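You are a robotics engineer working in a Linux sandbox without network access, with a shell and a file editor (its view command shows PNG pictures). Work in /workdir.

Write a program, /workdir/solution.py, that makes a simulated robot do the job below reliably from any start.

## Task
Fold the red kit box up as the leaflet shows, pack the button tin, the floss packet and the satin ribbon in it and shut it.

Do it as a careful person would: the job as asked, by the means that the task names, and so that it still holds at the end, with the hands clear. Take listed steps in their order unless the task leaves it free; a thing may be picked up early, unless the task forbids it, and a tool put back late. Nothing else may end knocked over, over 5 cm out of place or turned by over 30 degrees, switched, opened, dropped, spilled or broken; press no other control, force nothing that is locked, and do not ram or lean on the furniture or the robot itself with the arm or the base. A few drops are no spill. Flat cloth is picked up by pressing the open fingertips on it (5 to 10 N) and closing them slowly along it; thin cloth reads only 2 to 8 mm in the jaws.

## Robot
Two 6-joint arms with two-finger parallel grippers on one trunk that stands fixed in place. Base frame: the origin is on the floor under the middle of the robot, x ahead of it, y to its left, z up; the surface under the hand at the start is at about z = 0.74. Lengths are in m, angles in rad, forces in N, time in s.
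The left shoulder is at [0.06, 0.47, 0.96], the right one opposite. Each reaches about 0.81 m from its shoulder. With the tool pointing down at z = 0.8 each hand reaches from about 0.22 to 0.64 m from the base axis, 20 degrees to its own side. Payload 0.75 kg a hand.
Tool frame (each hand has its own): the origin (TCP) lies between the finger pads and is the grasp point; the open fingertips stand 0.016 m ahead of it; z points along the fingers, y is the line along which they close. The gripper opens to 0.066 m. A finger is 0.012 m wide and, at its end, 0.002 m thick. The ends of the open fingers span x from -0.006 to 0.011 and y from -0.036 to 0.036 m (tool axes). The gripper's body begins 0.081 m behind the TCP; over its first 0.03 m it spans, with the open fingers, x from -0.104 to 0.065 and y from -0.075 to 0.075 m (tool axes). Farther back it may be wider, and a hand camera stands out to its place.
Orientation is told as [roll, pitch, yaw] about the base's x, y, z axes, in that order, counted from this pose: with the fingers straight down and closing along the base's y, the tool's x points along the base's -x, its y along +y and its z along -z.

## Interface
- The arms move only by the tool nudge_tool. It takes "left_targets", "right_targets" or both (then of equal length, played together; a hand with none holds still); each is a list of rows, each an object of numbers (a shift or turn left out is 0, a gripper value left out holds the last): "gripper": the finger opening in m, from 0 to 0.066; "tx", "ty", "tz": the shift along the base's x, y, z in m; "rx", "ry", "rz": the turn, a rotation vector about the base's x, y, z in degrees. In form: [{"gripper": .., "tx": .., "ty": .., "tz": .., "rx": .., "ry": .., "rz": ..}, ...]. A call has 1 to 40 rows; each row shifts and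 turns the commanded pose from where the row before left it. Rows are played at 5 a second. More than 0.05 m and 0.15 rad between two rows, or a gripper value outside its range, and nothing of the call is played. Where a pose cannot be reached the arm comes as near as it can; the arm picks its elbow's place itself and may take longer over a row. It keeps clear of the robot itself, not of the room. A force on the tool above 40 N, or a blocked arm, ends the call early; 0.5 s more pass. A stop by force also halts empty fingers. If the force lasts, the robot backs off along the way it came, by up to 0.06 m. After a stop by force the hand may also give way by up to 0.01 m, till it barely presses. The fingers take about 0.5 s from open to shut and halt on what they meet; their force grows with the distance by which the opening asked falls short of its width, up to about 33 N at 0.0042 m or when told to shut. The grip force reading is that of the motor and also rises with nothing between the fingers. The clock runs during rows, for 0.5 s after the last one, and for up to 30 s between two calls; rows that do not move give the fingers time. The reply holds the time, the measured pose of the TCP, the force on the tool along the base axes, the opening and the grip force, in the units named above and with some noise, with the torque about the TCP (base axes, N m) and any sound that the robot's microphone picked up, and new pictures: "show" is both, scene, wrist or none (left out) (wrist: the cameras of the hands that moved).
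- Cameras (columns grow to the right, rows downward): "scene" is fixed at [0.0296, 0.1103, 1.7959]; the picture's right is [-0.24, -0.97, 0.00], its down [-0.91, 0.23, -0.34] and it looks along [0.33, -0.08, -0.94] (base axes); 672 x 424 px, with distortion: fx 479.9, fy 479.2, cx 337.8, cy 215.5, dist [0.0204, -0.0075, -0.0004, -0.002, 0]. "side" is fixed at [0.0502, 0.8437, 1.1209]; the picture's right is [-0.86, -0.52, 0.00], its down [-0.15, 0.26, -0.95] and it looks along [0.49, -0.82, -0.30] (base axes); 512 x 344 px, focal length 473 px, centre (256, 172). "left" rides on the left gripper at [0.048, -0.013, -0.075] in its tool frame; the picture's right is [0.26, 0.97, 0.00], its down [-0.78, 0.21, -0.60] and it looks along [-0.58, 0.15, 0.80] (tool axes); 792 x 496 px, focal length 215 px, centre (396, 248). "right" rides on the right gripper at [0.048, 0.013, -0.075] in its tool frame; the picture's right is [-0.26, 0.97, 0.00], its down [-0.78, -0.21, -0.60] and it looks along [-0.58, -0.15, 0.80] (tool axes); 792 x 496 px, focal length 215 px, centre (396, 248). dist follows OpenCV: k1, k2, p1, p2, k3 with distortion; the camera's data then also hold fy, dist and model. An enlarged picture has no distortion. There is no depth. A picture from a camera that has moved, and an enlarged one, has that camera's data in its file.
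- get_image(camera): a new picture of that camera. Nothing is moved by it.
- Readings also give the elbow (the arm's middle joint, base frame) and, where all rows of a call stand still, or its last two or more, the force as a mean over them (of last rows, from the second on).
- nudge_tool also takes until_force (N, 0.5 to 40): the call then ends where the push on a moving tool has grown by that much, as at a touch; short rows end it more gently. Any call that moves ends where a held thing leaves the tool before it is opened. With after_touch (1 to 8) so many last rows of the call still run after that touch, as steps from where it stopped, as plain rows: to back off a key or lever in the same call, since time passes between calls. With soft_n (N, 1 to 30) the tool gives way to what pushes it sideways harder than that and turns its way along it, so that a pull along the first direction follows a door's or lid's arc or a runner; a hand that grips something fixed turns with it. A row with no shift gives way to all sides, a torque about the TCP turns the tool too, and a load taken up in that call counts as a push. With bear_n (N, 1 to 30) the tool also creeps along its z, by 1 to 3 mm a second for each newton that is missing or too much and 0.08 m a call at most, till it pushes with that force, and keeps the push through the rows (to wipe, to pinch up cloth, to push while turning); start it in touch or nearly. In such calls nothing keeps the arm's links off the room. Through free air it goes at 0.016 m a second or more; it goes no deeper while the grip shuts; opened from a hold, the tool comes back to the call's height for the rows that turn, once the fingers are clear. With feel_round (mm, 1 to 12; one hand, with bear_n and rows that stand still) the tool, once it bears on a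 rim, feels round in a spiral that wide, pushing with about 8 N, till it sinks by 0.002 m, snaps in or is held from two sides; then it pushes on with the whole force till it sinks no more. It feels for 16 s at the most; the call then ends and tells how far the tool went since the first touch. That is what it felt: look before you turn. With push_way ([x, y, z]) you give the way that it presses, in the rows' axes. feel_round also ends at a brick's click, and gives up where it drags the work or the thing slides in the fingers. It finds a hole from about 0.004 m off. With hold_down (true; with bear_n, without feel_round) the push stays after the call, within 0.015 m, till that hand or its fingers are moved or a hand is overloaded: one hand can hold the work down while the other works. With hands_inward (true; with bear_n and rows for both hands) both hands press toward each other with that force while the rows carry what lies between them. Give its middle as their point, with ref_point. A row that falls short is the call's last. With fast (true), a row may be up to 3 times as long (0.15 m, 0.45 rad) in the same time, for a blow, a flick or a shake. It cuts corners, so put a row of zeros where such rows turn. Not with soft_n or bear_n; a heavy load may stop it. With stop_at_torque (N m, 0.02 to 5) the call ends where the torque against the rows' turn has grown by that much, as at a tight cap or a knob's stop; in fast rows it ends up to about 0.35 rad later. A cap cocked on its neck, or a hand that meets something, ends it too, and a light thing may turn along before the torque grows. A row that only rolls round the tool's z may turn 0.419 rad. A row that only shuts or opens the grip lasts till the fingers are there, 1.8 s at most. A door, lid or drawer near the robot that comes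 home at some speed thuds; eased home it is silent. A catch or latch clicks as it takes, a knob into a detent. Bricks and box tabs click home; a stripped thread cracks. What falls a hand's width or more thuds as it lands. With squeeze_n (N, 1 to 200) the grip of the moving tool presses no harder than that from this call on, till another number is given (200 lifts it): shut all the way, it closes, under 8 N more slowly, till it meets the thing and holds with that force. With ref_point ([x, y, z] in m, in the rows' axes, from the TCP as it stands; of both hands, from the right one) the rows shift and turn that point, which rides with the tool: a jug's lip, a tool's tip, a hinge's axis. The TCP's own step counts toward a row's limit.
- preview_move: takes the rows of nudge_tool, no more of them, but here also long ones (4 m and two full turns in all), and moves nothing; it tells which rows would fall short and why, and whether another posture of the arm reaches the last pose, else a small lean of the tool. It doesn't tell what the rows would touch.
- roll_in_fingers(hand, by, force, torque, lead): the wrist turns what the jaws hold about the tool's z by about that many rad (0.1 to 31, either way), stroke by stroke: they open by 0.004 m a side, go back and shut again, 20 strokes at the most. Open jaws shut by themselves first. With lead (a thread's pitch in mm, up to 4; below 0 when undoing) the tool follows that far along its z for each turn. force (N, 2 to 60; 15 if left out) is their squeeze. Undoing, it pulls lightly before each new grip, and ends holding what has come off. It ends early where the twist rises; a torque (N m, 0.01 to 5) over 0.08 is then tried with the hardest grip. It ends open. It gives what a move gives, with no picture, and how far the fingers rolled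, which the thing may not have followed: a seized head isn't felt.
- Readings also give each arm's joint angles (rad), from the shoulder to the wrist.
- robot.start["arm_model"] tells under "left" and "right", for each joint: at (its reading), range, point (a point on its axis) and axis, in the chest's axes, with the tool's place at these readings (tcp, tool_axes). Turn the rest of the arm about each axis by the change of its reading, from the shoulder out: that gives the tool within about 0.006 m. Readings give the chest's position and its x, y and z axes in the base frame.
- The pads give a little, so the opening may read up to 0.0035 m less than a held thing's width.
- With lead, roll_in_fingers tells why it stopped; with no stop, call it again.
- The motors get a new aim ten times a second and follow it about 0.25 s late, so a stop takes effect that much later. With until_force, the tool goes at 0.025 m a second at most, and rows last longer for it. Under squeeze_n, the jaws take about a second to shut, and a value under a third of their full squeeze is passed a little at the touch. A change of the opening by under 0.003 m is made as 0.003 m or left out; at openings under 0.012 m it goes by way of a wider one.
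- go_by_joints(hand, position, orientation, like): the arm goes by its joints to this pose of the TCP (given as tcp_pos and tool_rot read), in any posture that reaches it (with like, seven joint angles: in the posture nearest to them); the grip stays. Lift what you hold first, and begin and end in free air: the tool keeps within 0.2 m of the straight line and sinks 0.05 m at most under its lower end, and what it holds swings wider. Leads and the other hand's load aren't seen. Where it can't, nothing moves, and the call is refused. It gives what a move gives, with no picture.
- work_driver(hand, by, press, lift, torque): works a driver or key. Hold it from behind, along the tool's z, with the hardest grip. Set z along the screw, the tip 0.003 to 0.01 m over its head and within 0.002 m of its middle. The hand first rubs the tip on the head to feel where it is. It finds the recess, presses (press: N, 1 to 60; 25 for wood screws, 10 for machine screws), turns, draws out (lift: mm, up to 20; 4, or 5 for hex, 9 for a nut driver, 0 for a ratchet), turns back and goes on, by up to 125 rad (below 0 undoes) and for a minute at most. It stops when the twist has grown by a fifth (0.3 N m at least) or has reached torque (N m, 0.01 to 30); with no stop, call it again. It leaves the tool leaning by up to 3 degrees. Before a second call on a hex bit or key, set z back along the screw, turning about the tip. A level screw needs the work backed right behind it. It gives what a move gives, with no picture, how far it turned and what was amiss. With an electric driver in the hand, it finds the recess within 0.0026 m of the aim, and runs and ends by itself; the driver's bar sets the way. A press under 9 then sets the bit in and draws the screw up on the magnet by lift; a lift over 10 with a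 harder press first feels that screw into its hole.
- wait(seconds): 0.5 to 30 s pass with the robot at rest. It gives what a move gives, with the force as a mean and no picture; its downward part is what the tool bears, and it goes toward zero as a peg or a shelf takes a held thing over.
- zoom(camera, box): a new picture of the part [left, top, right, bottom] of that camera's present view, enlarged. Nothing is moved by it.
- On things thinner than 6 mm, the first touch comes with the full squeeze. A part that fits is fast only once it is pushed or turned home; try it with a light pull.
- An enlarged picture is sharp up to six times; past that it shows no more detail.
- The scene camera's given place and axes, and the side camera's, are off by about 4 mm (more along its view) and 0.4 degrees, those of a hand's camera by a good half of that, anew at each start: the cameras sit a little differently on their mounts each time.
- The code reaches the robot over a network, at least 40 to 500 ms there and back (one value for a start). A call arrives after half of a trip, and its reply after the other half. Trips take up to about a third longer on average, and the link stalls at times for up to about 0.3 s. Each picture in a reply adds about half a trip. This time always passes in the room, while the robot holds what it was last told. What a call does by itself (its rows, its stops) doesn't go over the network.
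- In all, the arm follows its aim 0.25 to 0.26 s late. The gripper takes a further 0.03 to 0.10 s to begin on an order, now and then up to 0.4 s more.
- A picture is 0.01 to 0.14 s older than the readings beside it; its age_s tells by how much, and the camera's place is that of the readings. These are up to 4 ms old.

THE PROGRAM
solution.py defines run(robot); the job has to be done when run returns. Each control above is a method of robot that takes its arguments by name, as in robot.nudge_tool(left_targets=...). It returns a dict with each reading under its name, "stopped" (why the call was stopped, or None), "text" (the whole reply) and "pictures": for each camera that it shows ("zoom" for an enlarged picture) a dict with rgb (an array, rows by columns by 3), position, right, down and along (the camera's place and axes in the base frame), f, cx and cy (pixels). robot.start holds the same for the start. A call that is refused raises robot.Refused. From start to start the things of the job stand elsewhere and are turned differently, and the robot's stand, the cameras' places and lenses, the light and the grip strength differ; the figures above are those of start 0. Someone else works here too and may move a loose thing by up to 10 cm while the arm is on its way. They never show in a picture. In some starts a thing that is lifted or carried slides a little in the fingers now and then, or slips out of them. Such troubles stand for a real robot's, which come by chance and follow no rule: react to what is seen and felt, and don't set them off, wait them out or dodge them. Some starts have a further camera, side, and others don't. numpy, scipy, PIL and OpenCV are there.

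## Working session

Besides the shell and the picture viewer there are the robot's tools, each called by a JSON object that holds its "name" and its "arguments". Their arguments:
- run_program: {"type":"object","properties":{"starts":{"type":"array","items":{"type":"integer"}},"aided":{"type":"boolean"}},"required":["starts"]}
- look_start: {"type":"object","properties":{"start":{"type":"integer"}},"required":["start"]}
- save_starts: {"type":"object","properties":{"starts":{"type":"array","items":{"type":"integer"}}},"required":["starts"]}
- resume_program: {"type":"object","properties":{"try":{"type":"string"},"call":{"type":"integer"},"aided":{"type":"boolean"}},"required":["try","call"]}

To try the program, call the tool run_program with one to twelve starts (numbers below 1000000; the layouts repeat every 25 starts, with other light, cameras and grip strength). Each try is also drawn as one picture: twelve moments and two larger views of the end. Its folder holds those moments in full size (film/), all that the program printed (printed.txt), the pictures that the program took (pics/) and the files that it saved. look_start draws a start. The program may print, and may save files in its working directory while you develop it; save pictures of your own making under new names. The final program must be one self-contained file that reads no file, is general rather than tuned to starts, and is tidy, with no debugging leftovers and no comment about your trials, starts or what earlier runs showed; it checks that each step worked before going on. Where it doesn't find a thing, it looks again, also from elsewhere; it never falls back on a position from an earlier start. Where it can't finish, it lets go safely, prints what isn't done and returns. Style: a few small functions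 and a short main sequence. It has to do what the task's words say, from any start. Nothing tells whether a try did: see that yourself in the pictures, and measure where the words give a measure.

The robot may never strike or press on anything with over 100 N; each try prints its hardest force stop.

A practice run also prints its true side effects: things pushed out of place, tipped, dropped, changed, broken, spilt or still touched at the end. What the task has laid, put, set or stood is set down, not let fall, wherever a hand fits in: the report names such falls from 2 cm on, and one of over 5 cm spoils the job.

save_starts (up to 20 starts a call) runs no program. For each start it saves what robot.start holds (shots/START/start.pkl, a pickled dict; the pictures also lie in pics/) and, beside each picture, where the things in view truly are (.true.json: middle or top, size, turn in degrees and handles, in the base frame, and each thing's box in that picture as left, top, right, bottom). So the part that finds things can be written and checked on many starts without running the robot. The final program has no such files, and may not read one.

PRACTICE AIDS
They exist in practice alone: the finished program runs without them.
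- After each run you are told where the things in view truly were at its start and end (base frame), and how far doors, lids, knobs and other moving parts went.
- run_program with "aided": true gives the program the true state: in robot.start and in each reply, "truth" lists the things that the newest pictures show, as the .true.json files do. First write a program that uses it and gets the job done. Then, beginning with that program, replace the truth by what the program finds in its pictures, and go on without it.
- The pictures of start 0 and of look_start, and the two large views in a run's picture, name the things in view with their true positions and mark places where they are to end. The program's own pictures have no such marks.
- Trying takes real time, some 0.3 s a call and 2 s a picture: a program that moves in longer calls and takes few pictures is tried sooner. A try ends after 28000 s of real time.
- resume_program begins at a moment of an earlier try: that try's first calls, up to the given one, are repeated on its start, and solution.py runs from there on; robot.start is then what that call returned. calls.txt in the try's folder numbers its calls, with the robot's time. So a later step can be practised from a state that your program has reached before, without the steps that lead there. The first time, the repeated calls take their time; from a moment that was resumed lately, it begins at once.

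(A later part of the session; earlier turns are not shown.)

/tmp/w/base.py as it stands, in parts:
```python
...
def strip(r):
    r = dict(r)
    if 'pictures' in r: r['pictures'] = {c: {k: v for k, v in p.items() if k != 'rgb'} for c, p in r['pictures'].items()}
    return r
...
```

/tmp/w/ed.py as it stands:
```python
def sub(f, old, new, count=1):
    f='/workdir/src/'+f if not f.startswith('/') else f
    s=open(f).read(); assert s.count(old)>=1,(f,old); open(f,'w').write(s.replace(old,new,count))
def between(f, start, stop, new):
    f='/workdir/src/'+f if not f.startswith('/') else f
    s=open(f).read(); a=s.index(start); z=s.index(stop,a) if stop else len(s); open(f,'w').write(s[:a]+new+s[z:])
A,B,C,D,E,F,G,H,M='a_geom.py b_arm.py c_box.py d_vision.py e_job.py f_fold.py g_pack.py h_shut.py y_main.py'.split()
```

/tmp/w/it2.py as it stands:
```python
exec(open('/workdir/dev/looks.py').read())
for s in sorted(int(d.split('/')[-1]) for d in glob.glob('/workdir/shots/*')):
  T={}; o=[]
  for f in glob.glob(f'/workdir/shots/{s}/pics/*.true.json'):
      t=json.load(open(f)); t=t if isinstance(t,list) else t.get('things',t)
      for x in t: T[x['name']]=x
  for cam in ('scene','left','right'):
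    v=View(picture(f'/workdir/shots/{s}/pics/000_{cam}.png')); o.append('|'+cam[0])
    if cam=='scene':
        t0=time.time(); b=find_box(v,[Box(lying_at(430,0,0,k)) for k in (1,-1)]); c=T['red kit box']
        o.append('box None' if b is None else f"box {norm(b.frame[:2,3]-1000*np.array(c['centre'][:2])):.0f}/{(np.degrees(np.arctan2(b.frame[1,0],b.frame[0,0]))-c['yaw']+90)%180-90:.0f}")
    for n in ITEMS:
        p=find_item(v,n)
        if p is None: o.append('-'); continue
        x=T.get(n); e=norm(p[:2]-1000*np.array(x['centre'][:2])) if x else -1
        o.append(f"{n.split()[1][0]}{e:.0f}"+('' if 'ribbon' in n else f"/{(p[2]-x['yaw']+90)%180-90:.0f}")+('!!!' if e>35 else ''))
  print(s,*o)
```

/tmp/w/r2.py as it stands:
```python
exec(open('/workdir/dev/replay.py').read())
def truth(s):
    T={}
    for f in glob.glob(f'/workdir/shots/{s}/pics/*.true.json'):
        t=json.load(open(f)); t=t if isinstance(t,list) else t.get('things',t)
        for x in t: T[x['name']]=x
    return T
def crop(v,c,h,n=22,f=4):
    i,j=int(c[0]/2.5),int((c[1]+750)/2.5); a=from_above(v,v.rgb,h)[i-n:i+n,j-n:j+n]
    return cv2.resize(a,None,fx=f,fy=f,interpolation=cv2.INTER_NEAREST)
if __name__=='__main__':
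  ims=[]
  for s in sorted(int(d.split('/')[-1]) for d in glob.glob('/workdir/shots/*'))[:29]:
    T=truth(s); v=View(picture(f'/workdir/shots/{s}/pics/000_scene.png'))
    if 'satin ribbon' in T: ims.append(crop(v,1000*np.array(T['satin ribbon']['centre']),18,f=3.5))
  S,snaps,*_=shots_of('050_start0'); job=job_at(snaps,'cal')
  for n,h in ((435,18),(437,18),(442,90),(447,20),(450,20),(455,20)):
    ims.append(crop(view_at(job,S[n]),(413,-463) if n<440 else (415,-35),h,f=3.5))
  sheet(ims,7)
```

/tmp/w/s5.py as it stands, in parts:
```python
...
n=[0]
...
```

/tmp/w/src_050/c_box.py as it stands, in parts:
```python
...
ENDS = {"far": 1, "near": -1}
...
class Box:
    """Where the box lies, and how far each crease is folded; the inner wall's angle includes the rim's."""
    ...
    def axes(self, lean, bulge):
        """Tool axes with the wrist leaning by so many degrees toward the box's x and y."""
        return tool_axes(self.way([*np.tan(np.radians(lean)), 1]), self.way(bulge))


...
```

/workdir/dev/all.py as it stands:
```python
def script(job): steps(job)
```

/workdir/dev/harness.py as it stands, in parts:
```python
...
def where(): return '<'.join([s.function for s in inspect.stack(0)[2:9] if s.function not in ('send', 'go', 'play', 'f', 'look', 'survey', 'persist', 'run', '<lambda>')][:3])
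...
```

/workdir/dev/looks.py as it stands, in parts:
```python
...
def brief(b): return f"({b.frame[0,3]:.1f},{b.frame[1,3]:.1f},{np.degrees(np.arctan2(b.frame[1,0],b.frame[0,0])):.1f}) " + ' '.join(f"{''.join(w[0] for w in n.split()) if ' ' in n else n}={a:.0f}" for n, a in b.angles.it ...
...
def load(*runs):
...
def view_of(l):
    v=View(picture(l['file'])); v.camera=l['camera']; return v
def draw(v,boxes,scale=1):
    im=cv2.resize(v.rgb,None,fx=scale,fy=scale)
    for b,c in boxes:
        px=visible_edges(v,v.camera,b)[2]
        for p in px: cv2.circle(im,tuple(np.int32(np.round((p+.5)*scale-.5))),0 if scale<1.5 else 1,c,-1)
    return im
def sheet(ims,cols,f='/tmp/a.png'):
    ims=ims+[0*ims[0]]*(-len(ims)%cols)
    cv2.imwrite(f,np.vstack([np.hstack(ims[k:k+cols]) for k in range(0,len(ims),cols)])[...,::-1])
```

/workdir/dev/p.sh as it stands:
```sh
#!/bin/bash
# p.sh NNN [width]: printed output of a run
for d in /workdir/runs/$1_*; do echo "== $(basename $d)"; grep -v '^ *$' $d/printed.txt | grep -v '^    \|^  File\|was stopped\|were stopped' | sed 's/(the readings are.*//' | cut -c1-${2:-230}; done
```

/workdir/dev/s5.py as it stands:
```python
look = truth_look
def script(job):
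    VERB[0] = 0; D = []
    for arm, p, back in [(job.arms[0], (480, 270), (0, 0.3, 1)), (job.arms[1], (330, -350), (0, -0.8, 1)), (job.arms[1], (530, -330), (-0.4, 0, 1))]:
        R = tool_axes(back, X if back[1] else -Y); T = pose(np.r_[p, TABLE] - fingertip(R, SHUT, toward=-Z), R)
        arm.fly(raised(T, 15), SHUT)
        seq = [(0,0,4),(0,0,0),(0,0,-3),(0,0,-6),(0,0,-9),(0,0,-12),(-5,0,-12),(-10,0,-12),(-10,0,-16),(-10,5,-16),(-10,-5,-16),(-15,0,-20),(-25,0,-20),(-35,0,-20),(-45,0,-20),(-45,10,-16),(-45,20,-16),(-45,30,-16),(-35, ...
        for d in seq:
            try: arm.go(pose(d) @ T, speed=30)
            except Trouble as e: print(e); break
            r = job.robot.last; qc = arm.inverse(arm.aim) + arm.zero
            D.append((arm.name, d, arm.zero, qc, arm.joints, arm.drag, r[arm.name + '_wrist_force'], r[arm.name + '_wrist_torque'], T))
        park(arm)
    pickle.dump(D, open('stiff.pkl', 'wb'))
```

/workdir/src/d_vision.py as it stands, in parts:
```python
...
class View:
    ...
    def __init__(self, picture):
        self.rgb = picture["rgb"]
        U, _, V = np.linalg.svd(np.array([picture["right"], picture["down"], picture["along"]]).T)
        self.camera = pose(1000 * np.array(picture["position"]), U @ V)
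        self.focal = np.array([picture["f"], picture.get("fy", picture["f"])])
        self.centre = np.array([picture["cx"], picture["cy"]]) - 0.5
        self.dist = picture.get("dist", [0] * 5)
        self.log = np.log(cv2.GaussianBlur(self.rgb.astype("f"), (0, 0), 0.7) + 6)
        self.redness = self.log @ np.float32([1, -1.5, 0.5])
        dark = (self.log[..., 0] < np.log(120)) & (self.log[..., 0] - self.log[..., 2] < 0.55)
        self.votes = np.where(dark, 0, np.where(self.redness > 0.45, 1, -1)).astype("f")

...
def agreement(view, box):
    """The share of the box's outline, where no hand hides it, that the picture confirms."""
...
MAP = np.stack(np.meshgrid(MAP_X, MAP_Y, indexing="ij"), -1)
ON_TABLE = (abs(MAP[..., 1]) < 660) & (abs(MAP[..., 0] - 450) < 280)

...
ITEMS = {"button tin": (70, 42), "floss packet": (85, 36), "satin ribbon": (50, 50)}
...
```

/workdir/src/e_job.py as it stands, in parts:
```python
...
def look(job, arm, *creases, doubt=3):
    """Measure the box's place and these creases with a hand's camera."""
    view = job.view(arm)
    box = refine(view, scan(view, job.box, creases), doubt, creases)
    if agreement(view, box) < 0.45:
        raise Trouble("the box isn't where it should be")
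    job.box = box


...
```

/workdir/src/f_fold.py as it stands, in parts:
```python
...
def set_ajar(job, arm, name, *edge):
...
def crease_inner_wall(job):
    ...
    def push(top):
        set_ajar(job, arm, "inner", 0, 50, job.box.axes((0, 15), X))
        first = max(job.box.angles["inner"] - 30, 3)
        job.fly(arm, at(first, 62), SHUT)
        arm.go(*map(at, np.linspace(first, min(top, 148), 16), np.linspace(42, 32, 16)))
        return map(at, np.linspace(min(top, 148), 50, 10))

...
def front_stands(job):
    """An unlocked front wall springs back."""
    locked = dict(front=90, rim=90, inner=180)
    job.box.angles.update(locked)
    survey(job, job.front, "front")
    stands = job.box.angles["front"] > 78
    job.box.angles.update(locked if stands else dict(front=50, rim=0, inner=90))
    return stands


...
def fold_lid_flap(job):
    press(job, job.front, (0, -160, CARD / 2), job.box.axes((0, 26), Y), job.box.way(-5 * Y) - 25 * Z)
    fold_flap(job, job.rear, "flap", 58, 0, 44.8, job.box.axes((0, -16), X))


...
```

{"name": "run_program", "arguments": {"starts": [0,8,3,6], "aided": true}}

```text
start 0: the program ran to its end; ended at 1089 s after 415 calls; force stops 0; side effects: none; picture: runs/051_start0/film.png
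truly, at the start (base frame, m): red kit box middle [0.405, 0.036, 0.741], turned 175.0 degrees; button tin middle [0.358, 0.318, 0.749], turned 24.0 degrees; red kit box inside top [0.405, 0.035, 0.742], turned 175.0 degrees; floss packet middle [0.544, 0.387, 0.749], turned -134.0 degrees; satin ribbon middle [0.414, -0.467, 0.749], turned -1.0 degrees; red kit box inner wall middle [0.42, 0.202, 0.741], turned to -0.0 degrees (shut 90.0, open 0.0); red kit box wall top middle [0.417, 0.174, 0.741], turned to -0.0 degrees (shut 90.0, open 0.0); red kit box front wall middle [0.415, 0.146, 0.741], turned to -0.0 degrees (shut 90.0, open 0.0); red kit box left front ear middle [0.521, 0.138, 0.741], turned to -0.0 degrees (shut 90.0, open 0.0); red kit box right back ear middle [0.289, -0.064, 0.741], turned to 0.0 degrees (shut 90.0, open 0.0); red kit box back wall middle [0.396, -0.074, 0.741], turned to -0.0 degrees (shut 90.0, open 0.0); red kit box right lid wing middle [0.288, -0.176, 0.741], turned to 0.0 degrees (shut 90.0, open 0.0); red kit box lid middle [0.386, -0.181, 0.741], turned to 0.0 degrees (shut 90.0, open 0.0); red kit box right front ear middle [0.309, 0.156, 0.741], turned to -0.0 degrees (shut 90.0, open 0.0); red kit box right side middle [0.299, 0.045, 0.741], turned to -0.0 degrees (shut 90.0, open 0.0); red kit box left lid wing middle [0.484, -0.193, 0.741], turned to 0.0 degrees (shut 90.0, open 0.0)
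truly, at the end (base frame, m): red kit box middle [0.393, -0.009, 0.741], turned 180.0 degrees; button tin middle [0.358, 0.322, 0.749], turned 24.0 degrees; red kit box inside top [0.393, -0.01, 0.742], turned 180.0 degrees; floss packet middle [0.544, 0.387, 0.749], turned -134.0 degrees; satin ribbon middle [0.414, -0.467, 0.749], turned -1.0 degrees; red kit box lid flap middle [0.392, -0.271, 0.88], turned to 61.8 degrees (shut 90.0, open 0.0); red kit box right lid wing middle [0.317, -0.196, 0.833], turned to 94.4 degrees (shut 90.0, open 0.0); red kit box lid middle [0.393, -0.205, 0.814], turned to -0.7 degrees (shut 90.0, open 0.0); red kit box left lid wing middle [0.47, -0.197, 0.833], turned to 90.1 degrees (shut 90.0, open 0.0); red kit box back wall middle [0.393, -0.115, 0.755], turned to 33.6 degrees (shut 90.0, open 0.0); red kit box right back ear middle [0.339, -0.085, 0.767], turned to 101.7 degrees (shut 90.0, open 0.0)
truly, parts that move: red kit box inner wall turns from 90 (shut) to 0 (open) degrees: -0 at the start, -0 to 127.7 on the way, 88.8 at the end; red kit box wall top turns from 90 (shut) to 0 (open) degrees: -0 at the start, -0.1 to 91.8 on the way, 90.4 at the end; red kit box front wall turns from 90 (shut) to 0 (open) degrees: -0 at the start, -0 to 90.5 on the way, 89.5 at the end; red kit box left front ear turns from 90 (shut) to 0 (open) degrees: -0 at the start, -11 to 132.7 on the way, 89.6 at the end; red kit box right back ear turns from 90 (shut) to 0 (open) degrees: 0 at the start, -27.3 to 171.5 on the way, 101.7 at the end; red kit box back wall turns from 90 (shut) to 0 (open) degrees: -0 at the start, -0.2 to 86.5 on the way, 33.6 at the end; red kit box right lid wing turns from 90 (shut) to 0 (open) degrees: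 0 at the start, 0 to 158.8 on the way, 94.4 at the end; red kit box lid turns from 90 (shut) to 0 (open) degrees: 0 at the start, -1.1 to 8 on the way, -0.7 at the end

start 8: the program ran to its end; ended at 1199 s after 417 calls; force stops 0; side effects: none; picture: runs/051_start8/film.png
truly, at the start (base frame, m): red kit box middle [0.357, 0.119, 0.741], turned -40.0 degrees; button tin middle [0.32, 0.353, 0.749], turned 16.0 degrees; red kit box inside top [0.358, 0.12, 0.742], turned -40.0 degrees; floss packet middle [0.385, 0.513, 0.749], turned -75.0 degrees; satin ribbon middle [0.573, -0.221, 0.749], turned 169.0 degrees; red kit box front wall middle [0.286, 0.034, 0.741], turned to -0.0 degrees (shut 90.0, open 0.0); red kit box wall top middle [0.268, 0.013, 0.741], turned to -0.0 degrees (shut 90.0, open 0.0); red kit box inner wall middle [0.25, -0.009, 0.741], turned to -0.0 degrees (shut 90.0, open 0.0); red kit box right front ear middle [0.367, -0.035, 0.741], turned to -0.0 degrees (shut 90.0, open 0.0); red kit box left front ear middle [0.204, 0.102, 0.741], turned to -0.0 degrees (shut 90.0, open 0.0); red kit box left lid wing middle [0.425, 0.352, 0.741], turned to 0.0 degrees (shut 90.0, open 0.0); red kit box right side middle [0.439, 0.05, 0.741], turned to -0.0 degrees (shut 90.0, open 0.0); red kit box left side middle [0.275, 0.188, 0.741], turned to -0.0 degrees (shut 90.0, open 0.0); red kit box left back ear middle [0.346, 0.272, 0.741], turned to 0.0 degrees (shut 90.0, open 0.0); red kit box lid middle [0.497, 0.286, 0.741], turned to 0.0 degrees (shut 90.0, open 0.0); red kit box lid flap middle [0.563, 0.364, 0.741], turned to 0.0 degrees (shut 90.0, open 0.0)
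truly, at the end (base frame, m): red kit box middle [0.401, -0.011, 0.741], turned 0.0 degrees; button tin middle [0.479, 0.462, 0.749], turned 0.0 degrees; red kit box inside top [0.401, -0.01, 0.742], turned 0.0 degrees; floss packet middle [0.385, 0.513, 0.749], turned -75.0 degrees; satin ribbon middle [0.573, -0.221, 0.749], turned 169.0 degrees; red kit box lid flap middle [0.403, 0.251, 0.88], turned to 62.5 degrees (shut 90.0, open 0.0); red kit box left lid wing middle [0.325, 0.177, 0.834], turned to 91.4 degrees (shut 90.0, open 0.0); corner post middle [0.32, -0.75, 0.793], turned -90.0 degrees; red kit box lid middle [0.402, 0.185, 0.814], turned to -0.7 degrees (shut 90.0, open 0.0); red kit box right lid wing middle [0.481, 0.176, 0.833], turned to 86.6 degrees (shut 90.0, open 0.0); corner post middle [0.32, -0.81, 0.793], turned -90.0 degrees; door panel middle [0.436, -0.775, 0.793], turned -90.0 degrees; red kit box left front ear middle [0.348, -0.093, 0.767], turned to 89.6 degrees (shut 90.0, open 0.0); red kit box wall top middle [0.4, -0.093, 0.793], turned to 89.9 degrees (shut 90.0, open 0.0); corner post middle [0.32, -0.87, 0.793], turned -90.0 degrees
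truly, parts that move: red kit box front wall turns from 90 (shut) to 0 (open) degrees: -0 at the start, -0 to 90.5 on the way, 89.5 at the end; red kit box wall top turns from 90 (shut) to 0 (open) degrees: -0 at the start, -0.5 to 91.3 on the way, 89.9 at the end; red kit box inner wall turns from 90 (shut) to 0 (open) degrees: -0 at the start, -0 to 124.5 on the way, 89.3 at the end; red kit box right front ear turns from 90 (shut) to 0 (open) degrees: -0 at the start, -6.8 to 132 on the way, 89.6 at the end; red kit box left front ear turns from 90 (shut) to 0 (open) degrees: -0 at the start, -23.7 to 132.2 on the way, 89.6 at the end; red kit box left lid wing turns from 90 (shut) to 0 (open) degrees: 0 at the start, 0 to 153.8 on the way, 91.4 at the end; red kit box right side turns from 90 (shut) to 0 (open) degrees: -0 at the start, -0 to 141 on the way, 89.2 at the end; red kit box left side turns from 90 (shut) to 0 (open) degrees: -0 at the start, -0 to 147.5 on the way, 89.2 at the end

start 3: the program ran to its end; ended at 503 s after 205 calls; force stops 0; side effects: none; picture: runs/051_start3/film.png
truly, at the start (base frame, m): red kit box middle [0.502, 0.2, 0.741], turned 161.0 degrees; button tin middle [0.6, 0.381, 0.751], turned 104.0 degrees; red kit box inside top [0.501, 0.199, 0.742], turned 161.0 degrees; floss packet middle [0.718, 0.427, 0.749], turned -29.0 degrees; satin ribbon middle [0.455, -0.302, 0.749], turned -123.0 degrees; red kit box right front ear middle [0.437, 0.34, 0.741], turned to -0.0 degrees (shut 90.0, open 0.0); red kit box right side middle [0.4, 0.235, 0.741], turned to -0.0 degrees (shut 90.0, open 0.0); red kit box right lid wing middle [0.337, 0.022, 0.741], turned to 0.0 degrees (shut 90.0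, open 0.0); red kit box front wall middle [0.537, 0.305, 0.741], turned to -0.0 degrees (shut 90.0, open 0.0); red kit box right back ear middle [0.365, 0.13, 0.741], turned to 0.0 degrees (shut 90.0, open 0.0); red kit box wall top middle [0.547, 0.332, 0.741], turned to -0.0 degrees (shut 90.0, open 0.0); red kit box inner wall middle [0.556, 0.358, 0.741], turned to -0.0 degrees (shut 90.0, open 0.0); red kit box lid flap middle [0.398, -0.103, 0.741], turned to 0.0 degrees (shut 90.0, open 0.0); red kit box lid middle [0.431, -0.006, 0.741], turned to 0.0 degrees (shut 90.0, open 0.0); red kit box back wall middle [0.466, 0.095, 0.741], turned to -0.0 degrees (shut 90.0, open 0.0); red kit box left lid wing middle [0.523, -0.041, 0.741], turned to 0.0 degrees (shut 90.0, open 0.0)
truly, at the end (base frame, m): red kit box middle [0.502, 0.2, 0.741], turned 161.0 degrees; button tin middle [0.6, 0.381, 0.751], turned 104.0 degrees; red kit box inside top [0.501, 0.199, 0.742], turned 161.0 degrees; floss packet middle [0.718, 0.427, 0.749], turned -29.0 degrees; satin ribbon middle [0.455, -0.302, 0.749], turned -123.0 degrees; red kit box right front ear middle [0.437, 0.34, 0.741], turned to -0.0 degrees (shut 90.0, open 0.0); red kit box right side middle [0.4, 0.235, 0.741], turned to -0.0 degrees (shut 90.0, open 0.0); red kit box inner wall middle [0.556, 0.358, 0.741], turned to -0.0 degrees (shut 90.0, open 0.0); red kit box wall top middle [0.547, 0.332, 0.741], turned to -0.0 degrees (shut 90.0, open 0.0); red kit box front wall middle [0.537, 0.305, 0.741], turned to -0.0 degrees (shut 90.0, open 0.0); corner post middle [0.42, -0.8, 0.793], turned -90.0 degrees; red kit box right back ear middle [0.365, 0.13, 0.741], turned to 0.0 degrees (shut 90.0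, open 0.0)
truly, parts that move: red kit box right front ear turns from 90 (shut) to 0 (open) degrees: -0 at the start, -0 to -0 on the way, -0 at the end; red kit box right side turns from 90 (shut) to 0 (open) degrees: -0 at the start, -0 to -0 on the way, -0 at the end; red kit box right lid wing turns from 90 (shut) to 0 (open) degrees: 0 at the start, 0 to 0 on the way, 0 at the end; red kit box front wall turns from 90 (shut) to 0 (open) degrees: -0 at the start, -0 to -0 on the way, -0 at the end; red kit box right back ear turns from 90 (shut) to 0 (open) degrees: 0 at the start, 0 to 0 on the way, 0 at the end; red kit box wall top turns from 90 (shut) to 0 (open) degrees: -0 at the start, -0 to -0 on the way, -0 at the end; red kit box inner wall turns from 90 (shut) to 0 (open) degrees: -0 at the start, -0 to -0 on the way, -0 at the end; red kit box lid flap turns from 90 (shut) to 0 (open) degrees: 0 at the start, 0 to 0 on the way, 0 at the end

start 6: the program ran to its end; ended at 1280 s after 506 calls; force stops 0; side effects: none; picture: runs/051_start6/film.png
truly, at the start (base frame, m): red kit box middle [0.443, -0.066, 0.741], turned 5.0 degrees; button tin middle [0.654, 0.322, 0.749], turned 73.0 degrees; red kit box inside top [0.443, -0.065, 0.742], turned 5.0 degrees; floss packet middle [0.349, 0.343, 0.749], turned 29.0 degrees; satin ribbon middle [0.47, -0.402, 0.749], turned 156.0 degrees; red kit box lid middle [0.424, 0.151, 0.741], turned to 0.0 degrees (shut 90.0, open 0.0); red kit box left front ear middle [0.346, -0.186, 0.741], turned to -0.0 degrees (shut 90.0, open 0.0); red kit box left lid wing middle [0.326, 0.146, 0.741], turned to 0.0 degrees (shut 90.0, open 0.0); red kit box front wall middle [0.452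, -0.177, 0.741], turned to -0.0 degrees (shut 90.0, open 0.0); red kit box lid flap middle [0.415, 0.253, 0.741], turned to 0.0 degrees (shut 90.0, open 0.0); red kit box wall top middle [0.454, -0.205, 0.741], turned to -0.0 degrees (shut 90.0, open 0.0); red kit box inner wall middle [0.457, -0.233, 0.741], turned to -0.0 degrees (shut 90.0, open 0.0); red kit box left side middle [0.336, -0.075, 0.741], turned to -0.0 degrees (shut 90.0, open 0.0); red kit box back wall middle [0.433, 0.044, 0.741], turned to -0.0 degrees (shut 90.0, open 0.0); red kit box right lid wing middle [0.522, 0.163, 0.741], turned to 0.0 degrees (shut 90.0, open 0.0); red kit box left back ear middle [0.327, 0.034, 0.741], turned to 0.0 degrees (shut 90.0, open 0.0)
truly, at the end (base frame, m): red kit box middle [0.397, -0.001, 0.741], turned 0.0 degrees; button tin middle [0.426, 0.028, 0.751], turned 90.0 degrees; red kit box inside top [0.397, 0.0, 0.742], turned 0.0 degrees; floss packet middle [0.438, 0.432, 0.749], turned -7.0 degrees; satin ribbon middle [0.47, -0.402, 0.749], turned 156.0 degrees; red kit box lid flap middle [0.398, 0.26, 0.882], turned to 61.4 degrees (shut 90.0, open 0.0); red kit box left lid wing middle [0.322, 0.186, 0.834], turned to 95.8 degrees (shut 90.0, open 0.0); red kit box lid middle [0.398, 0.194, 0.815], turned to -0.7 degrees (shut 90.0, open 0.0); red kit box right lid wing middle [0.474, 0.186, 0.834], turned to 92.7 degrees (shut 90.0, open 0.0); red kit box left front ear middle [0.345, -0.084, 0.767], turned to 89.6 degrees (shut 90.0, open 0.0); red kit box wall top middle [0.397, -0.084, 0.793], turned to 93.0 degrees (shut 90.0, open 0.0); red kit box back wall middle [0.398, 0.105, 0.756], turned to 34.2 degrees (shut 90.0, open 0.0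)
truly, parts that move: red kit box lid turns from 90 (shut) to 0 (open) degrees: 0 at the start, -1.2 to 9.6 on the way, -0.7 at the end; red kit box left front ear turns from 90 (shut) to 0 (open) degrees: -0 at the start, -26.2 to 132.4 on the way, 89.6 at the end; red kit box left lid wing turns from 90 (shut) to 0 (open) degrees: 0 at the start, 0 to 161.4 on the way, 95.8 at the end; red kit box front wall turns from 90 (shut) to 0 (open) degrees: -0 at the start, -0 to 90.5 on the way, 89.5 at the end; red kit box lid flap turns from 90 (shut) to 0 (open) degrees: 0 at the start, 0 to 105.9 on the way, 61.4 at the end; red kit box wall top turns from 90 (shut) to 0 (open) degrees: -0 at the start, -0 to 94.4 on the way, 93 at the end; red kit box inner wall turns from 90 (shut) to 0 (open) degrees: -0 at the start, -0.1 to 124.5 on the way, 86.2 at the end; red kit box left side turns from 90 (shut) to 0 (open) degrees: -0 at the start, -0 to 148.4 on the way, 89.5 at the end
```

```bash
cd /workdir; cat > dev/b.py <<'E'
"""b.py NNN [full]: brief log of a run, one line per step"""
import sys,glob,re
for d in sorted(glob.glob(f'/workdir/runs/{sys.argv[1]}*')):
    print('#####',d.split('/')[-1]); cur=[]; last=None; out=[]
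    for l in open(d+'/printed.txt'):
        l=re.sub(r'\(the readings are.*','',l.strip())
        if not l or 'was stopped' in l or 'were stopped' in l: continue
        if l.startswith('=='):
            out.append(l[3:].split(' t=')[0].replace(' #','#')+': '+' '.join(cur)); cur=[]; last=None; continue
        m=re.match(r'#\d+ [FL] \([-\d,.]+\)\s*(a=\S+)?$',l)
        if m: continue
        m=re.match(r'#\d+ [FL] (\w+) (-?\d+/-?\d+)\s*(a=0\.[56]\d|a=0.70)?$',l)
        if m and len(sys.argv)<3:
            if m[2] not in ('0/0','-0/0') or last==m[1]: cur.append(m[2])
            last=m[1]; continue
        m=re.match(r'#\d+ (tin|packet|ribbon) \[[^]]*\]\s+\w+$',l)
        if m and len(sys.argv)<3: cur.append('.'); continue
        cur.append('{'+re.sub(r'\s+',' ',l)[:130]+'}')
    print(' | '.join(out+[' '.join(cur)])[:3500])
E
python3 dev/b.py 051
```

```text
##### 051_start0
cal#26: {cal (10, np.float64(1.7)) side 1 (402,39,-4.6) G [-3.3 2.8]} | near#50: 8/10 88/88 | far#80: 3/3 22/23 85/85 | ears#100: -2/-1 74/74 -13/-12 74/74 | hem#135: 3/0 1/0 6/5 17/16 75/75 | front#152: 19/21 46/48 | lock#185: {#175 !! click, click grip<seat_tabs<lock_front_wall} 88/90 | fear#196: 7/-1 97/103 | near_ear#216: 1/-12 97/102 | fwing#241: 8/9 91/90 | nwing#271: 4/6 25/25 95/94 | flap#298: 1/-0 1/-0 15/14 62/62 | back#337: 17/18 34/34 | . . {Trouble: the box isn't where it should be} {Trouble: the box isn't where it should be} . . {Trouble: the box isn't where it should be} {Trouble: the box isn't where it should be} {Trouble: the box isn't where it should be} {GAVE UP tin} {END (390,-6,0.2) front=90 rim=90 inner=179 back=34 flap=62 fs=89 ffe=90 fbe=102 fw=90 ns=89 nfe=90 nbe=102 nw=94 t=1088}
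##### 051_start3
cal#26: {cal (9, np.float64(1.8)) side 1 (506,197,-19.0) G [ 4. -2.4]} | {#30 packet None true [722.9 423.8 749. ] -29.0 tilt 0 search} {#32 packet None true [722.9 423.8 749. ] -29.0 tilt 0 search} {#35 packet None true [722.9 423.8 749. ] -29.0 tilt 0 search} {#38 packet None true [722.9 423.8 749. ] -29.0 tilt 0 search} {#41 packet None true [722.9 423.8 749. ] -29.0 tilt 0 search} {#44 packet None true [722.9 423.8 749. ] -29.0 tilt 0 search} {#47 packet None true [722.9 423.8 749. ] -29.0 tilt 0 search} {#50 packet None true [722.9 423.8 749. ] -29.0 tilt 0 search} {#53 packet None true [722.9 423.8 749. ] -29.0 tilt 0 search} {Trouble: can't find the floss packet} {#66 packet None true [722.9 423.8 749. ] -29.0 tilt 0 search} {#68 packet None true [722.9 423.8 749. ] -29.0 tilt 0 search} {#71 packet None true [722.9 423.8 749. ] -29.0 tilt 0 search} {#74 packet None true [722.9 423.8 749. ] -29.0 tilt 0 search} {#77 packet None true [722.9 423.8 749. ] -29.0 tilt 0 search} {#80 packet None true [722.9 423.8 749. ] -29.0 tilt 0 search} {#83 packet None true [722.9 423.8 749. ] -29.0 tilt 0 search} {#86 packet None true [722.9 423.8 749. ] -29.0 tilt 0 search} {#89 packet None true [722.9 423.8 749. ] -29.0 tilt 0 search} {Trouble: can't find the floss packet} {#102 packet None true [722.9 423.8 749. ] -29.0 tilt 0 search} {#104 packet None true [722.9 423.8 749. ] -29.0 tilt 0 search} {#107 packet None true [722.9 423.8 749. ] -29.0 tilt 0 search} {#110 packet None true [722.9 423.8 749. ] -29.0 tilt 0 search} {#113 packet None true [722.9 423.8 749. ] -29.0 tilt 0 search} {#116 packet None true [722.9 423.8 749. ] -29.0 tilt 0 search} {#119 packet None true [722.9 423.8 749. ] -29.0 tilt 0 search} {#122 packet None true [722.9 423.8 749. ] -29.0 tilt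 0 search} {#125 packet None true [722.9 423.8 749. ] -29.0 tilt 0 search} {Trouble: can't find the floss packet} {#138 packet None true [722.9 423.8 749. ] -29.0 tilt 0 search} {#140 packet None true [722.9 423.8 749. ] -29.0 tilt 0 search} {#143 packet None true [722.9 423.8 749. ] -29.0 tilt 0 search} {#146 packet None true [722.9 423.8 749. ] -29.0 tilt 0 search} {#149 packet None true [722.9 423.8 749. ] -29.0 tilt 0 search} {#152 packet None true [722.9 423.8 749. ] -29.0 tilt 0 search} {#155 packet None true [722.9 423.8 749. ] -29.0 tilt 0 search} {#158 packet None true [722.9 423.8 749. ] -29.0 tilt 0 search} {#161 packet None true [722.9 423.8 749. ] -29.0 tilt 0 search} {Trouble: can't find the floss packet} {#174 packet None true [722.9 423.8 749. ] -29.0 tilt 0 search} {#176 packet None true [722.9 423.8 749. ] -29.0 tilt 0 search} {#179 packet None true [722.9 423.8 749. ] -29.0 tilt 0 search} {#182 packet None true [722.9 423.8 749. ] -29.0 tilt 0 search} {#185 packet None true [722.9 423.8 749. ] -29.0 tilt 0 search} {#188 packet None true [722.9 423.8 749. ] -29.0 tilt 0 search} {#191 packet None true [722.9 423.8 749. ] -29.0 tilt 0 search} {#194 packet None true [722.9 423.8 749. ] -29.0 tilt 0 search} {#197 packet None true [722.9 423.8 749. ] -29.0 tilt 0 search} {Trouble: can't find the floss packet} {GAVE UP near} {END (506,197,-19.0) t=502}
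##### 051_start6
cal#26: {cal (10, np.float64(1.3)) side -1 (445,-68,4.5) G [ 2.5 -2.2]} | near#78: {#30 tin None true [659.2 318.4 749. ] 73.0 tilt 0 search} {#32 tin [654. 319. 72.] err [-5. 0.3] search} . {#41 packet [423. 335. 27.] err [-6. -2.2] close_in} . . {#49 packet [451. 435. 0.] true [451. 434.8 763. ] 0.0 tilt 1 set_down} . 7/8 88/88 | far#103: 8/9 84/83 | ears#123: -1/-1 74/74 -12/-12 74/74 | hem#217: 3/0 1/0 1/0 1/0 1/0 1/0 1/0 1/0 0/0 {Trouble: the inner doesn't come up} 2/0 0/0 0/0 2/1 16/15 77/76 | front#234: 15/15 46/45 | lock#267: {#257 !! click, click grip<seat_tabs<lock_front_wall} 89/90 | fear#278: 9/-1 96/103 | near_ear#298: 0/-11 97/102 | fwing#323: 7/10 92/93 | nwing#348: 1/0 15/16 96/96 | flap#370: 1/0 15/15 62/62 | back#401: 17/17 33/34 | tin#432: {#404 tin [656. 318. 72.] err [-2.8 -0.5] close_in} {#406 tin [655. 318. 73.] err [-4.6 0.1] close_in} {#412 tin [588. 336. 72.] err [-2.8 -0.6] close_in} {#414 tin [586. 337. 72.] err [-4.3 -0.1] close_in} . . . . | . . {#440 !! stopped in row 5 (left hand): the held thing left the tool; the commanded pose is now the measured one fly<carry_to<put} {Trouble: stopped in row 5 (left hand): the held thing left the tool; the commanded pose is now the measured one} {Trouble: the box isn't where it should be} . . {Trouble: the box isn't where it should be} {Trouble: the box isn't where it should be} {Trouble: the box isn't where it should be} {GAVE UP floss} {END (400,-3,-0.5) front=90 rim=93 inner=179 back=34 flap=61 fs=90 ffe=90 fbe=102 fw=93 ns=90 nfe=90 nbe=101 nw=96 t=1280}
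##### 051_start8
cal#26: {cal (9, np.float64(2.4)) side -1 (355,120,-39.4) G [-2.2 1.4]} | near#82: {#30 tin None true [315.3 354. 749. ] 16.0 tilt 0 search} {#32 tin [318. 350. 17.] err [ 2.7 -3.6] search} . . {#45 tin [470. 455. 180.] err [-0.2 -4.7] true [470.2 459.7 760. ] -1.0 tilt 1 set_down} {#50 tin [472. 459. 180.] err [ 1.4 -3.9] set_down} -1/0 8/9 88/87 | far#107: 8/9 84/84 | ears#127: -1/-1 74/75 -11/-10 74/73 | hem#157: 3/0 3/3 16/16 77/76 | front#174: 19/21 45/48 | lock#207: {#197 !! click, click grip<seat_tabs<lock_front_wall} 89/90 | fear#218: 7/-1 97/103 | near_ear#238: 2/-10 98/102 | fwing#263: -1/0 7/10 87/87 | nwing#288: -1/0 {#282 L nw 12/8 (429,-165,-0.6) ERR [1.3 3.2] 0.5} 93/92 | flap#315: -1/0 -1/-0 -1/-0 15/16 63/63 | back#346: 19/18 {#345 L back 33/34 (401,-13,0.4) ERR [ 0.9 -4.5] 0.2} | {#349 tin [472. 459. 180.] err [ 1.4 -3.9] close_in} {#351 tin [472. 460. 180.] err [ 1.4 -2.7] close_in} {#355 L (399,-13,1.3) ERR [-1.1 -4. ] 1.1 a=0.20} {Trouble: the box isn't where it should be} {Trouble: the box isn't where it should be} {Trouble: the box isn't where it should be} {Trouble: the box isn't where it should be} {Trouble: the box isn't where it should be} {GAVE UP tin} {END (400,-9,0.2) front=90 rim=90 inner=179 back=34 flap=62 fs=89 ffe=90 fbe=102 fw=87 ns=89 nfe=90 nbe=102 nw=91 t=1198}
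```

```bash
cd /workdir && dev/p.sh 051 130 | grep -A22 "== back" | cut -c1-110 | head -80; cat > /tmp/w/v.py <<'E'
exec(open('/workdir/dev/looks.py').read())
ims=[]
for run,k in (('051_start0',0),('051_start0',1),('051_start8',0),('051_start8',1)):
    L=[l for l in load(run) if not l['creases'] and l['belief'][1]['back']>20]; l=L[k]; v=view_of(l)
    print(run,l['n'],brief(Box(*l['belief'])))
    ims.append(draw(v,[(Box(*l['belief']),(0,255,0))]))
sheet(ims,2)
E
python3 /tmp/w/v.py
```

```text
== back #337 t=923
  #340 tin [351. 319.  25.]   close_in
  #342 tin [351. 319.  25.]   close_in
  #346 F (390,-6,-0.0)  a=0.12 
Trouble: the box isn't where it should be
  #357 F (391,-8,0.3)  a=0.43 
  #362 F (390,-7,0.3)  a=0.43 
Trouble: the box isn't where it should be
  #370 F (390,-8,0.3)  a=0.45 
  #373 tin [349. 322.  27.]   close_in
  #375 tin [349. 322.  27.]   close_in
  #379 F (390,-6,0.4)  a=0.14 
Trouble: the box isn't where it should be
  #390 F (390,-8,0.3)  a=0.43 
  #395 F (390,-8,0.3)  a=0.44 
Trouble: the box isn't where it should be
  #403 F (390,-8,0.3)  a=0.45 
  #408 F (390,-7,0.3)  a=0.44 
Trouble: the box isn't where it should be
GAVE UP tin
END (390,-6,0.2) front=90 rim=90 inner=179 back=34 flap=62 fs=89 ffe=90 fbe=102 fw=90 ns=89 nfe=90 nbe=102 nw=
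== 051_start3
  cal (9, np.float64(1.8)) side 1 (506,197,-19.0) G [ 4.  -2.4]
--
== back #401 t=1053
  #404 tin [656. 318.  72.] err [-2.8 -0.5]  close_in
  #406 tin [655. 318.  73.] err [-4.6  0.1]  close_in
  #412 tin [588. 336.  72.] err [-2.8 -0.6]  close_in
  #414 tin [586. 337.  72.] err [-4.3 -0.1]  close_in
  #420 tin [521. 328.  73.]   close_in
  #422 tin [521. 328.  72.]   close_in
  #426 L (401,-3,-0.3)  a=0.50 
  #427 tin [426.  28.  90.]   set_down
  #432 tin [429.  26.  90.]   set_down
== tin #432 t=1118
  #435 packet [450. 429. 180.]   close_in
  #437 packet [450. 429. 180.]   close_in
  #440 !! stopped in row 5 (left hand): the held thing left the tool; the commanded pose is now the measured o
Trouble: stopped in row 5 (left hand): the held thing left the tool; the commanded pose is now the measured on
  #448 F (402,-2,-0.7)  a=0.43 
  #453 F (402,-2,-0.6)  a=0.44 
Trouble: the box isn't where it should be
  #461 F (402,-2,-0.7)  a=0.46 
  #464 packet [443. 425. 172.]   close_in
  #466 packet [443. 426. 172.]   close_in
  #470 L (401,-4,-0.4)  a=0.38 
Trouble: the box isn't where it should be
--
== back #346 t=1017
  #349 tin [472. 459. 180.] err [ 1.4 -3.9]  close_in
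  #351 tin [472. 460. 180.] err [ 1.4 -2.7]  close_in
  #355 L (399,-13,1.3) ERR [-1.1 -4. ] 1.1 a=0.20 
Trouble: the box isn't where it should be
  #366 F (399,-8,0.1)  a=0.44 
  #371 F (399,-8,0.1)  a=0.42 
Trouble: the box isn't where it should be
  #379 F (400,-8,0.1)  a=0.42 
  #384 F (399,-8,0.1)  a=0.42 
Trouble: the box isn't where it should be
  #392 F (399,-8,0.2)  a=0.42 
  #397 F (399,-8,0.1)  a=0.43 
Trouble: the box isn't where it should be
  #405 F (399,-8,0.1)  a=0.43 
  #410 F (399,-8,0.1)  a=0.43 
Trouble: the box isn't where it should be
GAVE UP tin
END (400,-9,0.2) front=90 rim=90 inner=179 back=34 flap=62 fs=89 ffe=90 fbe=102 fw=87 ns=89 nfe=90 nbe=102 nw=
051_start0 346 (391.1,-5.6,0.0) front=90 rim=90 inner=180 back=34 flap=62 fs=78 ffe=73 fbe=97 fw=91 ns=79 nfe=75 nbe=97 nw=95
051_start0 357 (391.1,-5.6,0.0) front=90 rim=90 inner=180 back=34 flap=62 fs=78 ffe=73 fbe=97 fw=91 ns=79 nfe=75 nbe=97 nw=95
051_start8 355 (401.1,-12.6,0.4) front=90 rim=90 inner=180 back=33 flap=63 fs=77 ffe=74 fbe=97 fw=87 ns=79 nfe=73 nbe=98 nw=93
051_start8 366 (401.1,-12.6,0.4) front=90 rim=90 inner=180 back=33 flap=63 fs=77 ffe=74 fbe=97 fw=87 ns=79 nfe=73 nbe=98 nw=93
```

View /tmp/a.png

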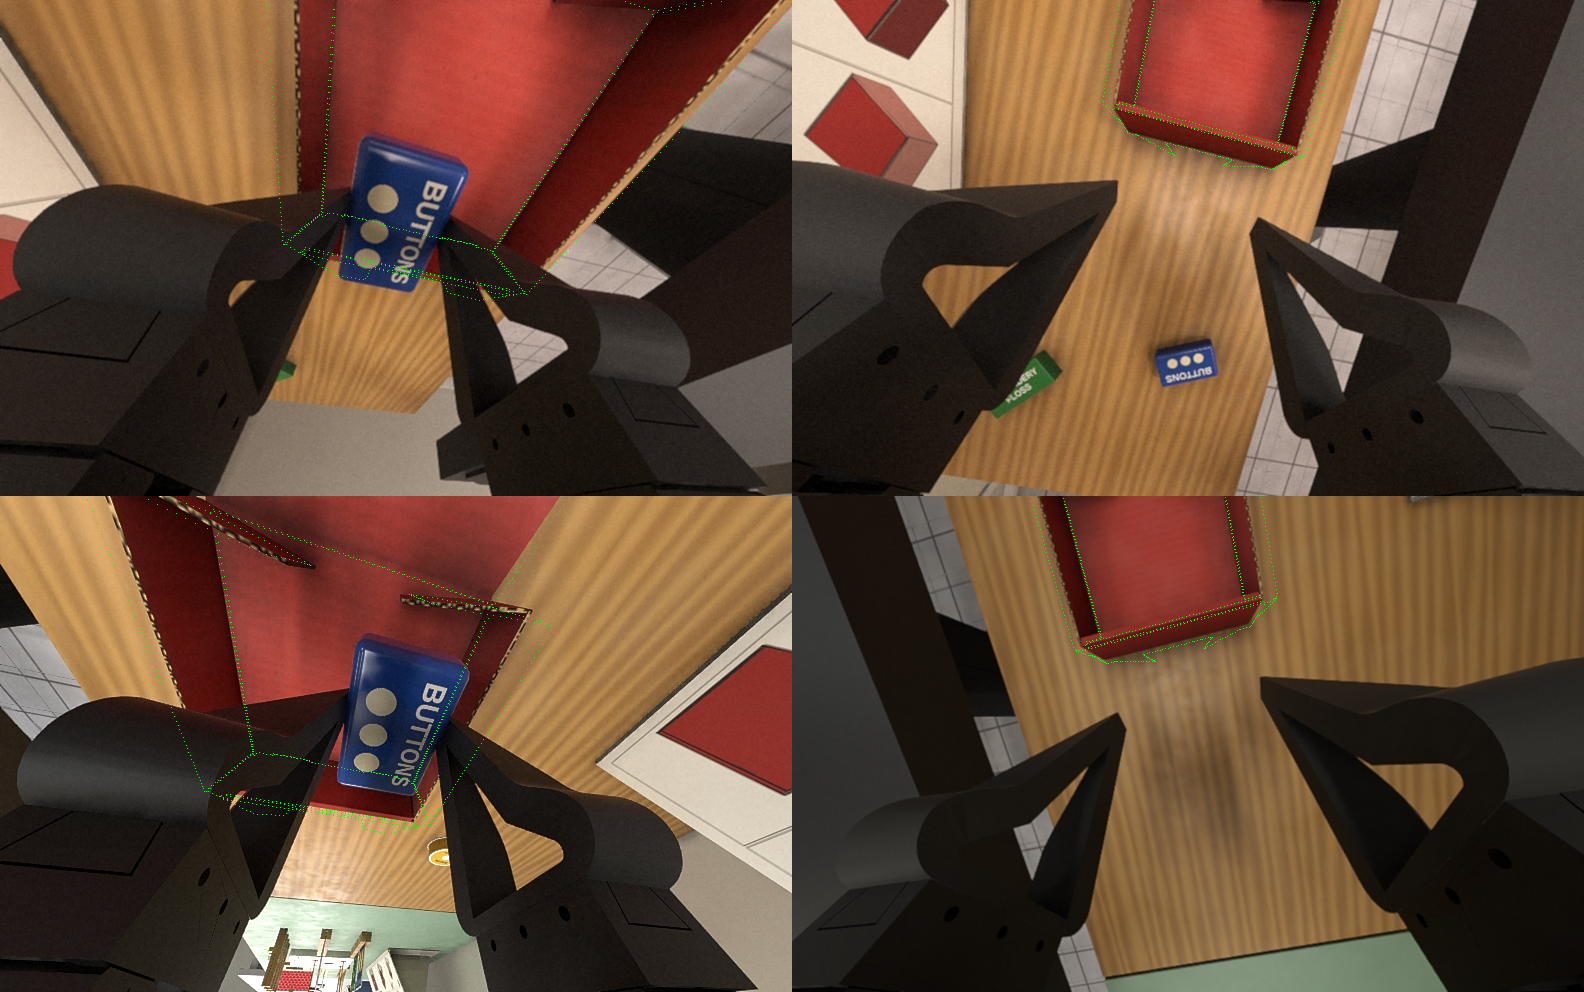

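```bash
cd /workdir && cat > /tmp/w/e.py <<'E'
exec(open('/tmp/w/ed.py').read())
sub(F,'''    locked = dict(front=90, rim=90, inner=180)
''','''    locked = {"front": 90, "rim": 90, "inner": 180, **{end + part: 90 for end in ENDS for part in (" side", " front ear")}}
''')
sub(D,'''        self.votes = np.where(dark, 0,''','''        item = self.log[..., 1:].max(axis=-1) - self.log[..., 0] > 0.3
        self.votes = np.where(dark | item, 0,''')
sub(D,"(abs(MAP[..., 0] - 450) < 280)","(MAP[..., 0] > 170)")
sub(E,"agreement(view, box) < 0.45","agreement(view, box) < 0.4")
sub(F,'set_ajar(job, arm, "inner", 0, 50, job.box.axes((0, 15), X))','set_ajar(job, arm, "inner", 0, 50, job.box.axes((-22, 12), X))')
sub(F,'0, 44.8, job.box.axes((0, -16), X))','0, 44.8, job.box.axes((-22, -12), X))')
E
python3 /tmp/w/e.py;  for s in 1 -1; do python3 dev/check.py $s /tmp/w/s5.py 0 0 > /tmp/w/c1.txt; grep -A9 "crease the inner\|lid's flap" /tmp/w/c1.txt | grep "lift_edge\|push\|FAIL" | cut -c1-170; done; python3 /tmp/w/it2.py | grep  "[tpr][0-9][0-9][0-9]\|^3 \|^28 "; cat > /tmp/w/v.py <<'E'
__name__='x'; exec(open('/tmp/w/r2.py').read())
for s in range(12):
    T=truth(s); T.update({k:v for k,v in truth(s+25).items() if k not in T}); print(s,*(f"{n.split()[-1]} {np.round(1000*np.array(T[n]['centre'][:2]))} {T[n]['yaw']:.0f}" for n in ['red kit box',*ITEMS] if n in T))
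E
python3 /tmp/w/v.py
```

```text
FAIL the left hand can't reach [387. 173. 774.]
fly<fly<lift_edge<set_ajar             L n22 q2<0.52 q4 0.6 q5 0.26..0.71 q6 1.6 |  |
lift_edge<set_ajar<push<crease         L n18 q2<0.58 q4 0.4 q5 0.26..0.28 q6 1.2 | table 56 |
lift_edge<set_ajar<push<crease         L n19 q2<0.58 q4 0.4 q5 0.27..0.37 q6 1.2 | table 57 |
fly<fly<push<crease                    L n10 q2<0.57 q4 0.4 q5 0.25..0.50 q6 1.2 | table 55 | fing flap 2
go<push<crease<fold_flap               L n11 q2<0.60 q4 0.4 q5 0.26..0.46 q6 1.2 | table 54 hand 52 | fing flap 1
FAIL the right hand can't reach [ 387. -173.  774.]
fly<fly<lift_edge<set_ajar             L n22 q2<0.52 q4 0.6 q5 0.26..0.71 q6 1.6 |  |
lift_edge<set_ajar<push<crease         L n18 q2<0.58 q4 0.4 q5 0.26..0.28 q6 1.2 | table 56 |
lift_edge<set_ajar<push<crease         L n19 q2<0.58 q4 0.4 q5 0.27..0.37 q6 1.2 | table 57 |
fly<fly<push<crease                    L n10 q2<0.57 q4 0.4 q5 0.25..0.50 q6 1.2 | table 55 | fing flap 2
go<push<crease<fold_flap               L n11 q2<0.60 q4 0.4 q5 0.26..0.46 q6 1.2 | table 54 hand 51 | fing flap 1
3 |s box 3/1 - p4/-0 r2 |l - - - |r - - -
28 |s box 12/1 t12/0 p12/0 r10 |l - - - |r - - -
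0 box [405.  36.] 175 tin [358. 318.] 24 packet [544. 387.] -134 ribbon [ 414. -467.] -1
1 box [461.  30.] -174 tin [603. 357.] 53 packet [401. 294.] -65 ribbon [ 402. -429.] -56
2 box [369.  84.] 161 tin [514. 343.] -37 packet [376. 350.] -64 ribbon [ 601. -417.] -30
3 box [502. 200.] 161 tin [600. 381.] 104 packet [718. 427.] -29 ribbon [ 455. -302.] -123
4 box [460. 158.] 160 tin [624. 294.] 162 packet [367. 383.] 165 ribbon [ 441. -321.] 167
5 box [452.  90.] 4 tin [322. 495.] 65 packet [470. 531.] 169 ribbon [ 466. -221.] 75
6 box [443. -66.] 5 tin [654. 322.] 73 packet [349. 343.] 29 ribbon [ 470. -402.] 156
7 box [459.  79.] -176 tin [623. 314.] -178 packet [489. 352.] -9 ribbon [ 565. -452.] 145
8 box [357. 119.] -40 tin [320. 353.] 16 packet [385. 513.] -75 ribbon [ 573. -221.] 169
9 box [436. -56.] 11 tin [652. 386.] 138 packet [439. 378.] 170 ribbon [ 473. -321.] -15
10 box [483.  45.] -174 tin [686. 218.] -99 packet [600. 321.] -133 ribbon [ 487. -374.] -15
11 box [436. 205.] 169 tin [302. 509.] -132 packet [311. 430.] 3 ribbon [ 435. -315.] -163
```

```bash
cd /workdir && sed -i 's/axes((-22, 12), X)/axes((22, 12), X)/; s/axes((-22, -12), X)/axes((22, -12), X)/' src/f_fold.py;  for s in 1 -1; do python3 dev/check.py $s /tmp/w/s5.py 0 0 > /tmp/w/c1.txt; grep -A12 "crease the inner\|lid's flap" /tmp/w/c1.txt | grep "lift_edge\|push\|FAIL" | cut -c1-170; done; python3 dev/mk.py dev/all.py
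```

```text
fly<fly<lift_edge<set_ajar             F n20 q2<0.75 q4 0.6 q5 0.60..1.29 q6 1.7 | hand 42 |
lift_edge<set_ajar<push<crease         F n18 q2<0.82 q4 0.4 q5 1.16..1.17 q6 0.4 | table 51 hand 17 |
lift_edge<set_ajar<push<crease         F n19 q2<0.81 q4 0.4 q5 1.17..1.24 q6 0.4 | table 53 hand 18 |
fly<fly<push<crease                    F n15 q2<0.74 q4 1.2 q5 0.64..1.29 q6 0.6 | table 28 hand 46 | fing inner 13
go<push<crease<crease_inner_wall       F n13 q2<0.66 q4 1.2 q5 0.60..0.64 q6 0.6 | table 27 hand 27 | fing inner 1
fly<fly<lift_edge<set_ajar             L n20 q2<0.84 q4 0.6 q5 0.68..1.38 q6 1.6 | leaf 51 |
lift_edge<set_ajar<push<crease         L n18 q2<0.90 q4 0.4 q5 1.27..1.27 q6 0.3 | table 51 leaf 45 |
lift_edge<set_ajar<push<crease         L n19 q2<0.90 q4 0.4 q5 1.27..1.34 q6 0.4 | table 52 leaf 46 |
fly<fly<push<crease                    L n 9 q2<0.89 q4 0.4 q5 1.26..1.41 q6 0.4 | table 50 leaf 46 | fing flap 2
go<push<crease<fold_flap               L n11 q2<0.96 q4 0.4 q5 1.26..1.41 q6 0.5 | table 49 hand 45 leaf 44 | fing flap 1
fly<fly<lift_edge<set_ajar             F n20 q2<0.75 q4 0.6 q5 0.60..1.29 q6 1.7 | hand 42 |
lift_edge<set_ajar<push<crease         F n18 q2<0.82 q4 0.4 q5 1.16..1.17 q6 0.4 | table 51 hand 18 |
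lift_edge<set_ajar<push<crease         F n19 q2<0.81 q4 0.4 q5 1.17..1.24 q6 0.4 | table 53 hand 18 |
fly<fly<push<crease                    F n15 q2<0.74 q4 1.2 q5 0.64..1.29 q6 0.6 | table 28 hand 46 | fing inner 13
go<push<crease<crease_inner_wall       F n13 q2<0.66 q4 1.2 q5 0.60..0.64 q6 0.6 | table 27 hand 27 | fing inner 1
fly<fly<lift_edge<set_ajar             L n20 q2<0.84 q4 0.6 q5 0.68..1.38 q6 1.6 | leaf 50 |
lift_edge<set_ajar<push<crease         L n18 q2<0.90 q4 0.4 q5 1.27..1.27 q6 0.3 | table 51 leaf 45 |
lift_edge<set_ajar<push<crease         L n19 q2<0.90 q4 0.4 q5 1.27..1.34 q6 0.4 | table 52 leaf 46 |
fly<fly<push<crease                    L n 9 q2<0.89 q4 0.4 q5 1.26..1.41 q6 0.4 | table 50 leaf 45 | fing flap 2
go<push<crease<fold_flap               L n11 q2<0.96 q4 0.4 q5 1.26..1.41 q6 0.5 | table 49 hand 45 leaf 44 | fing flap 1
```

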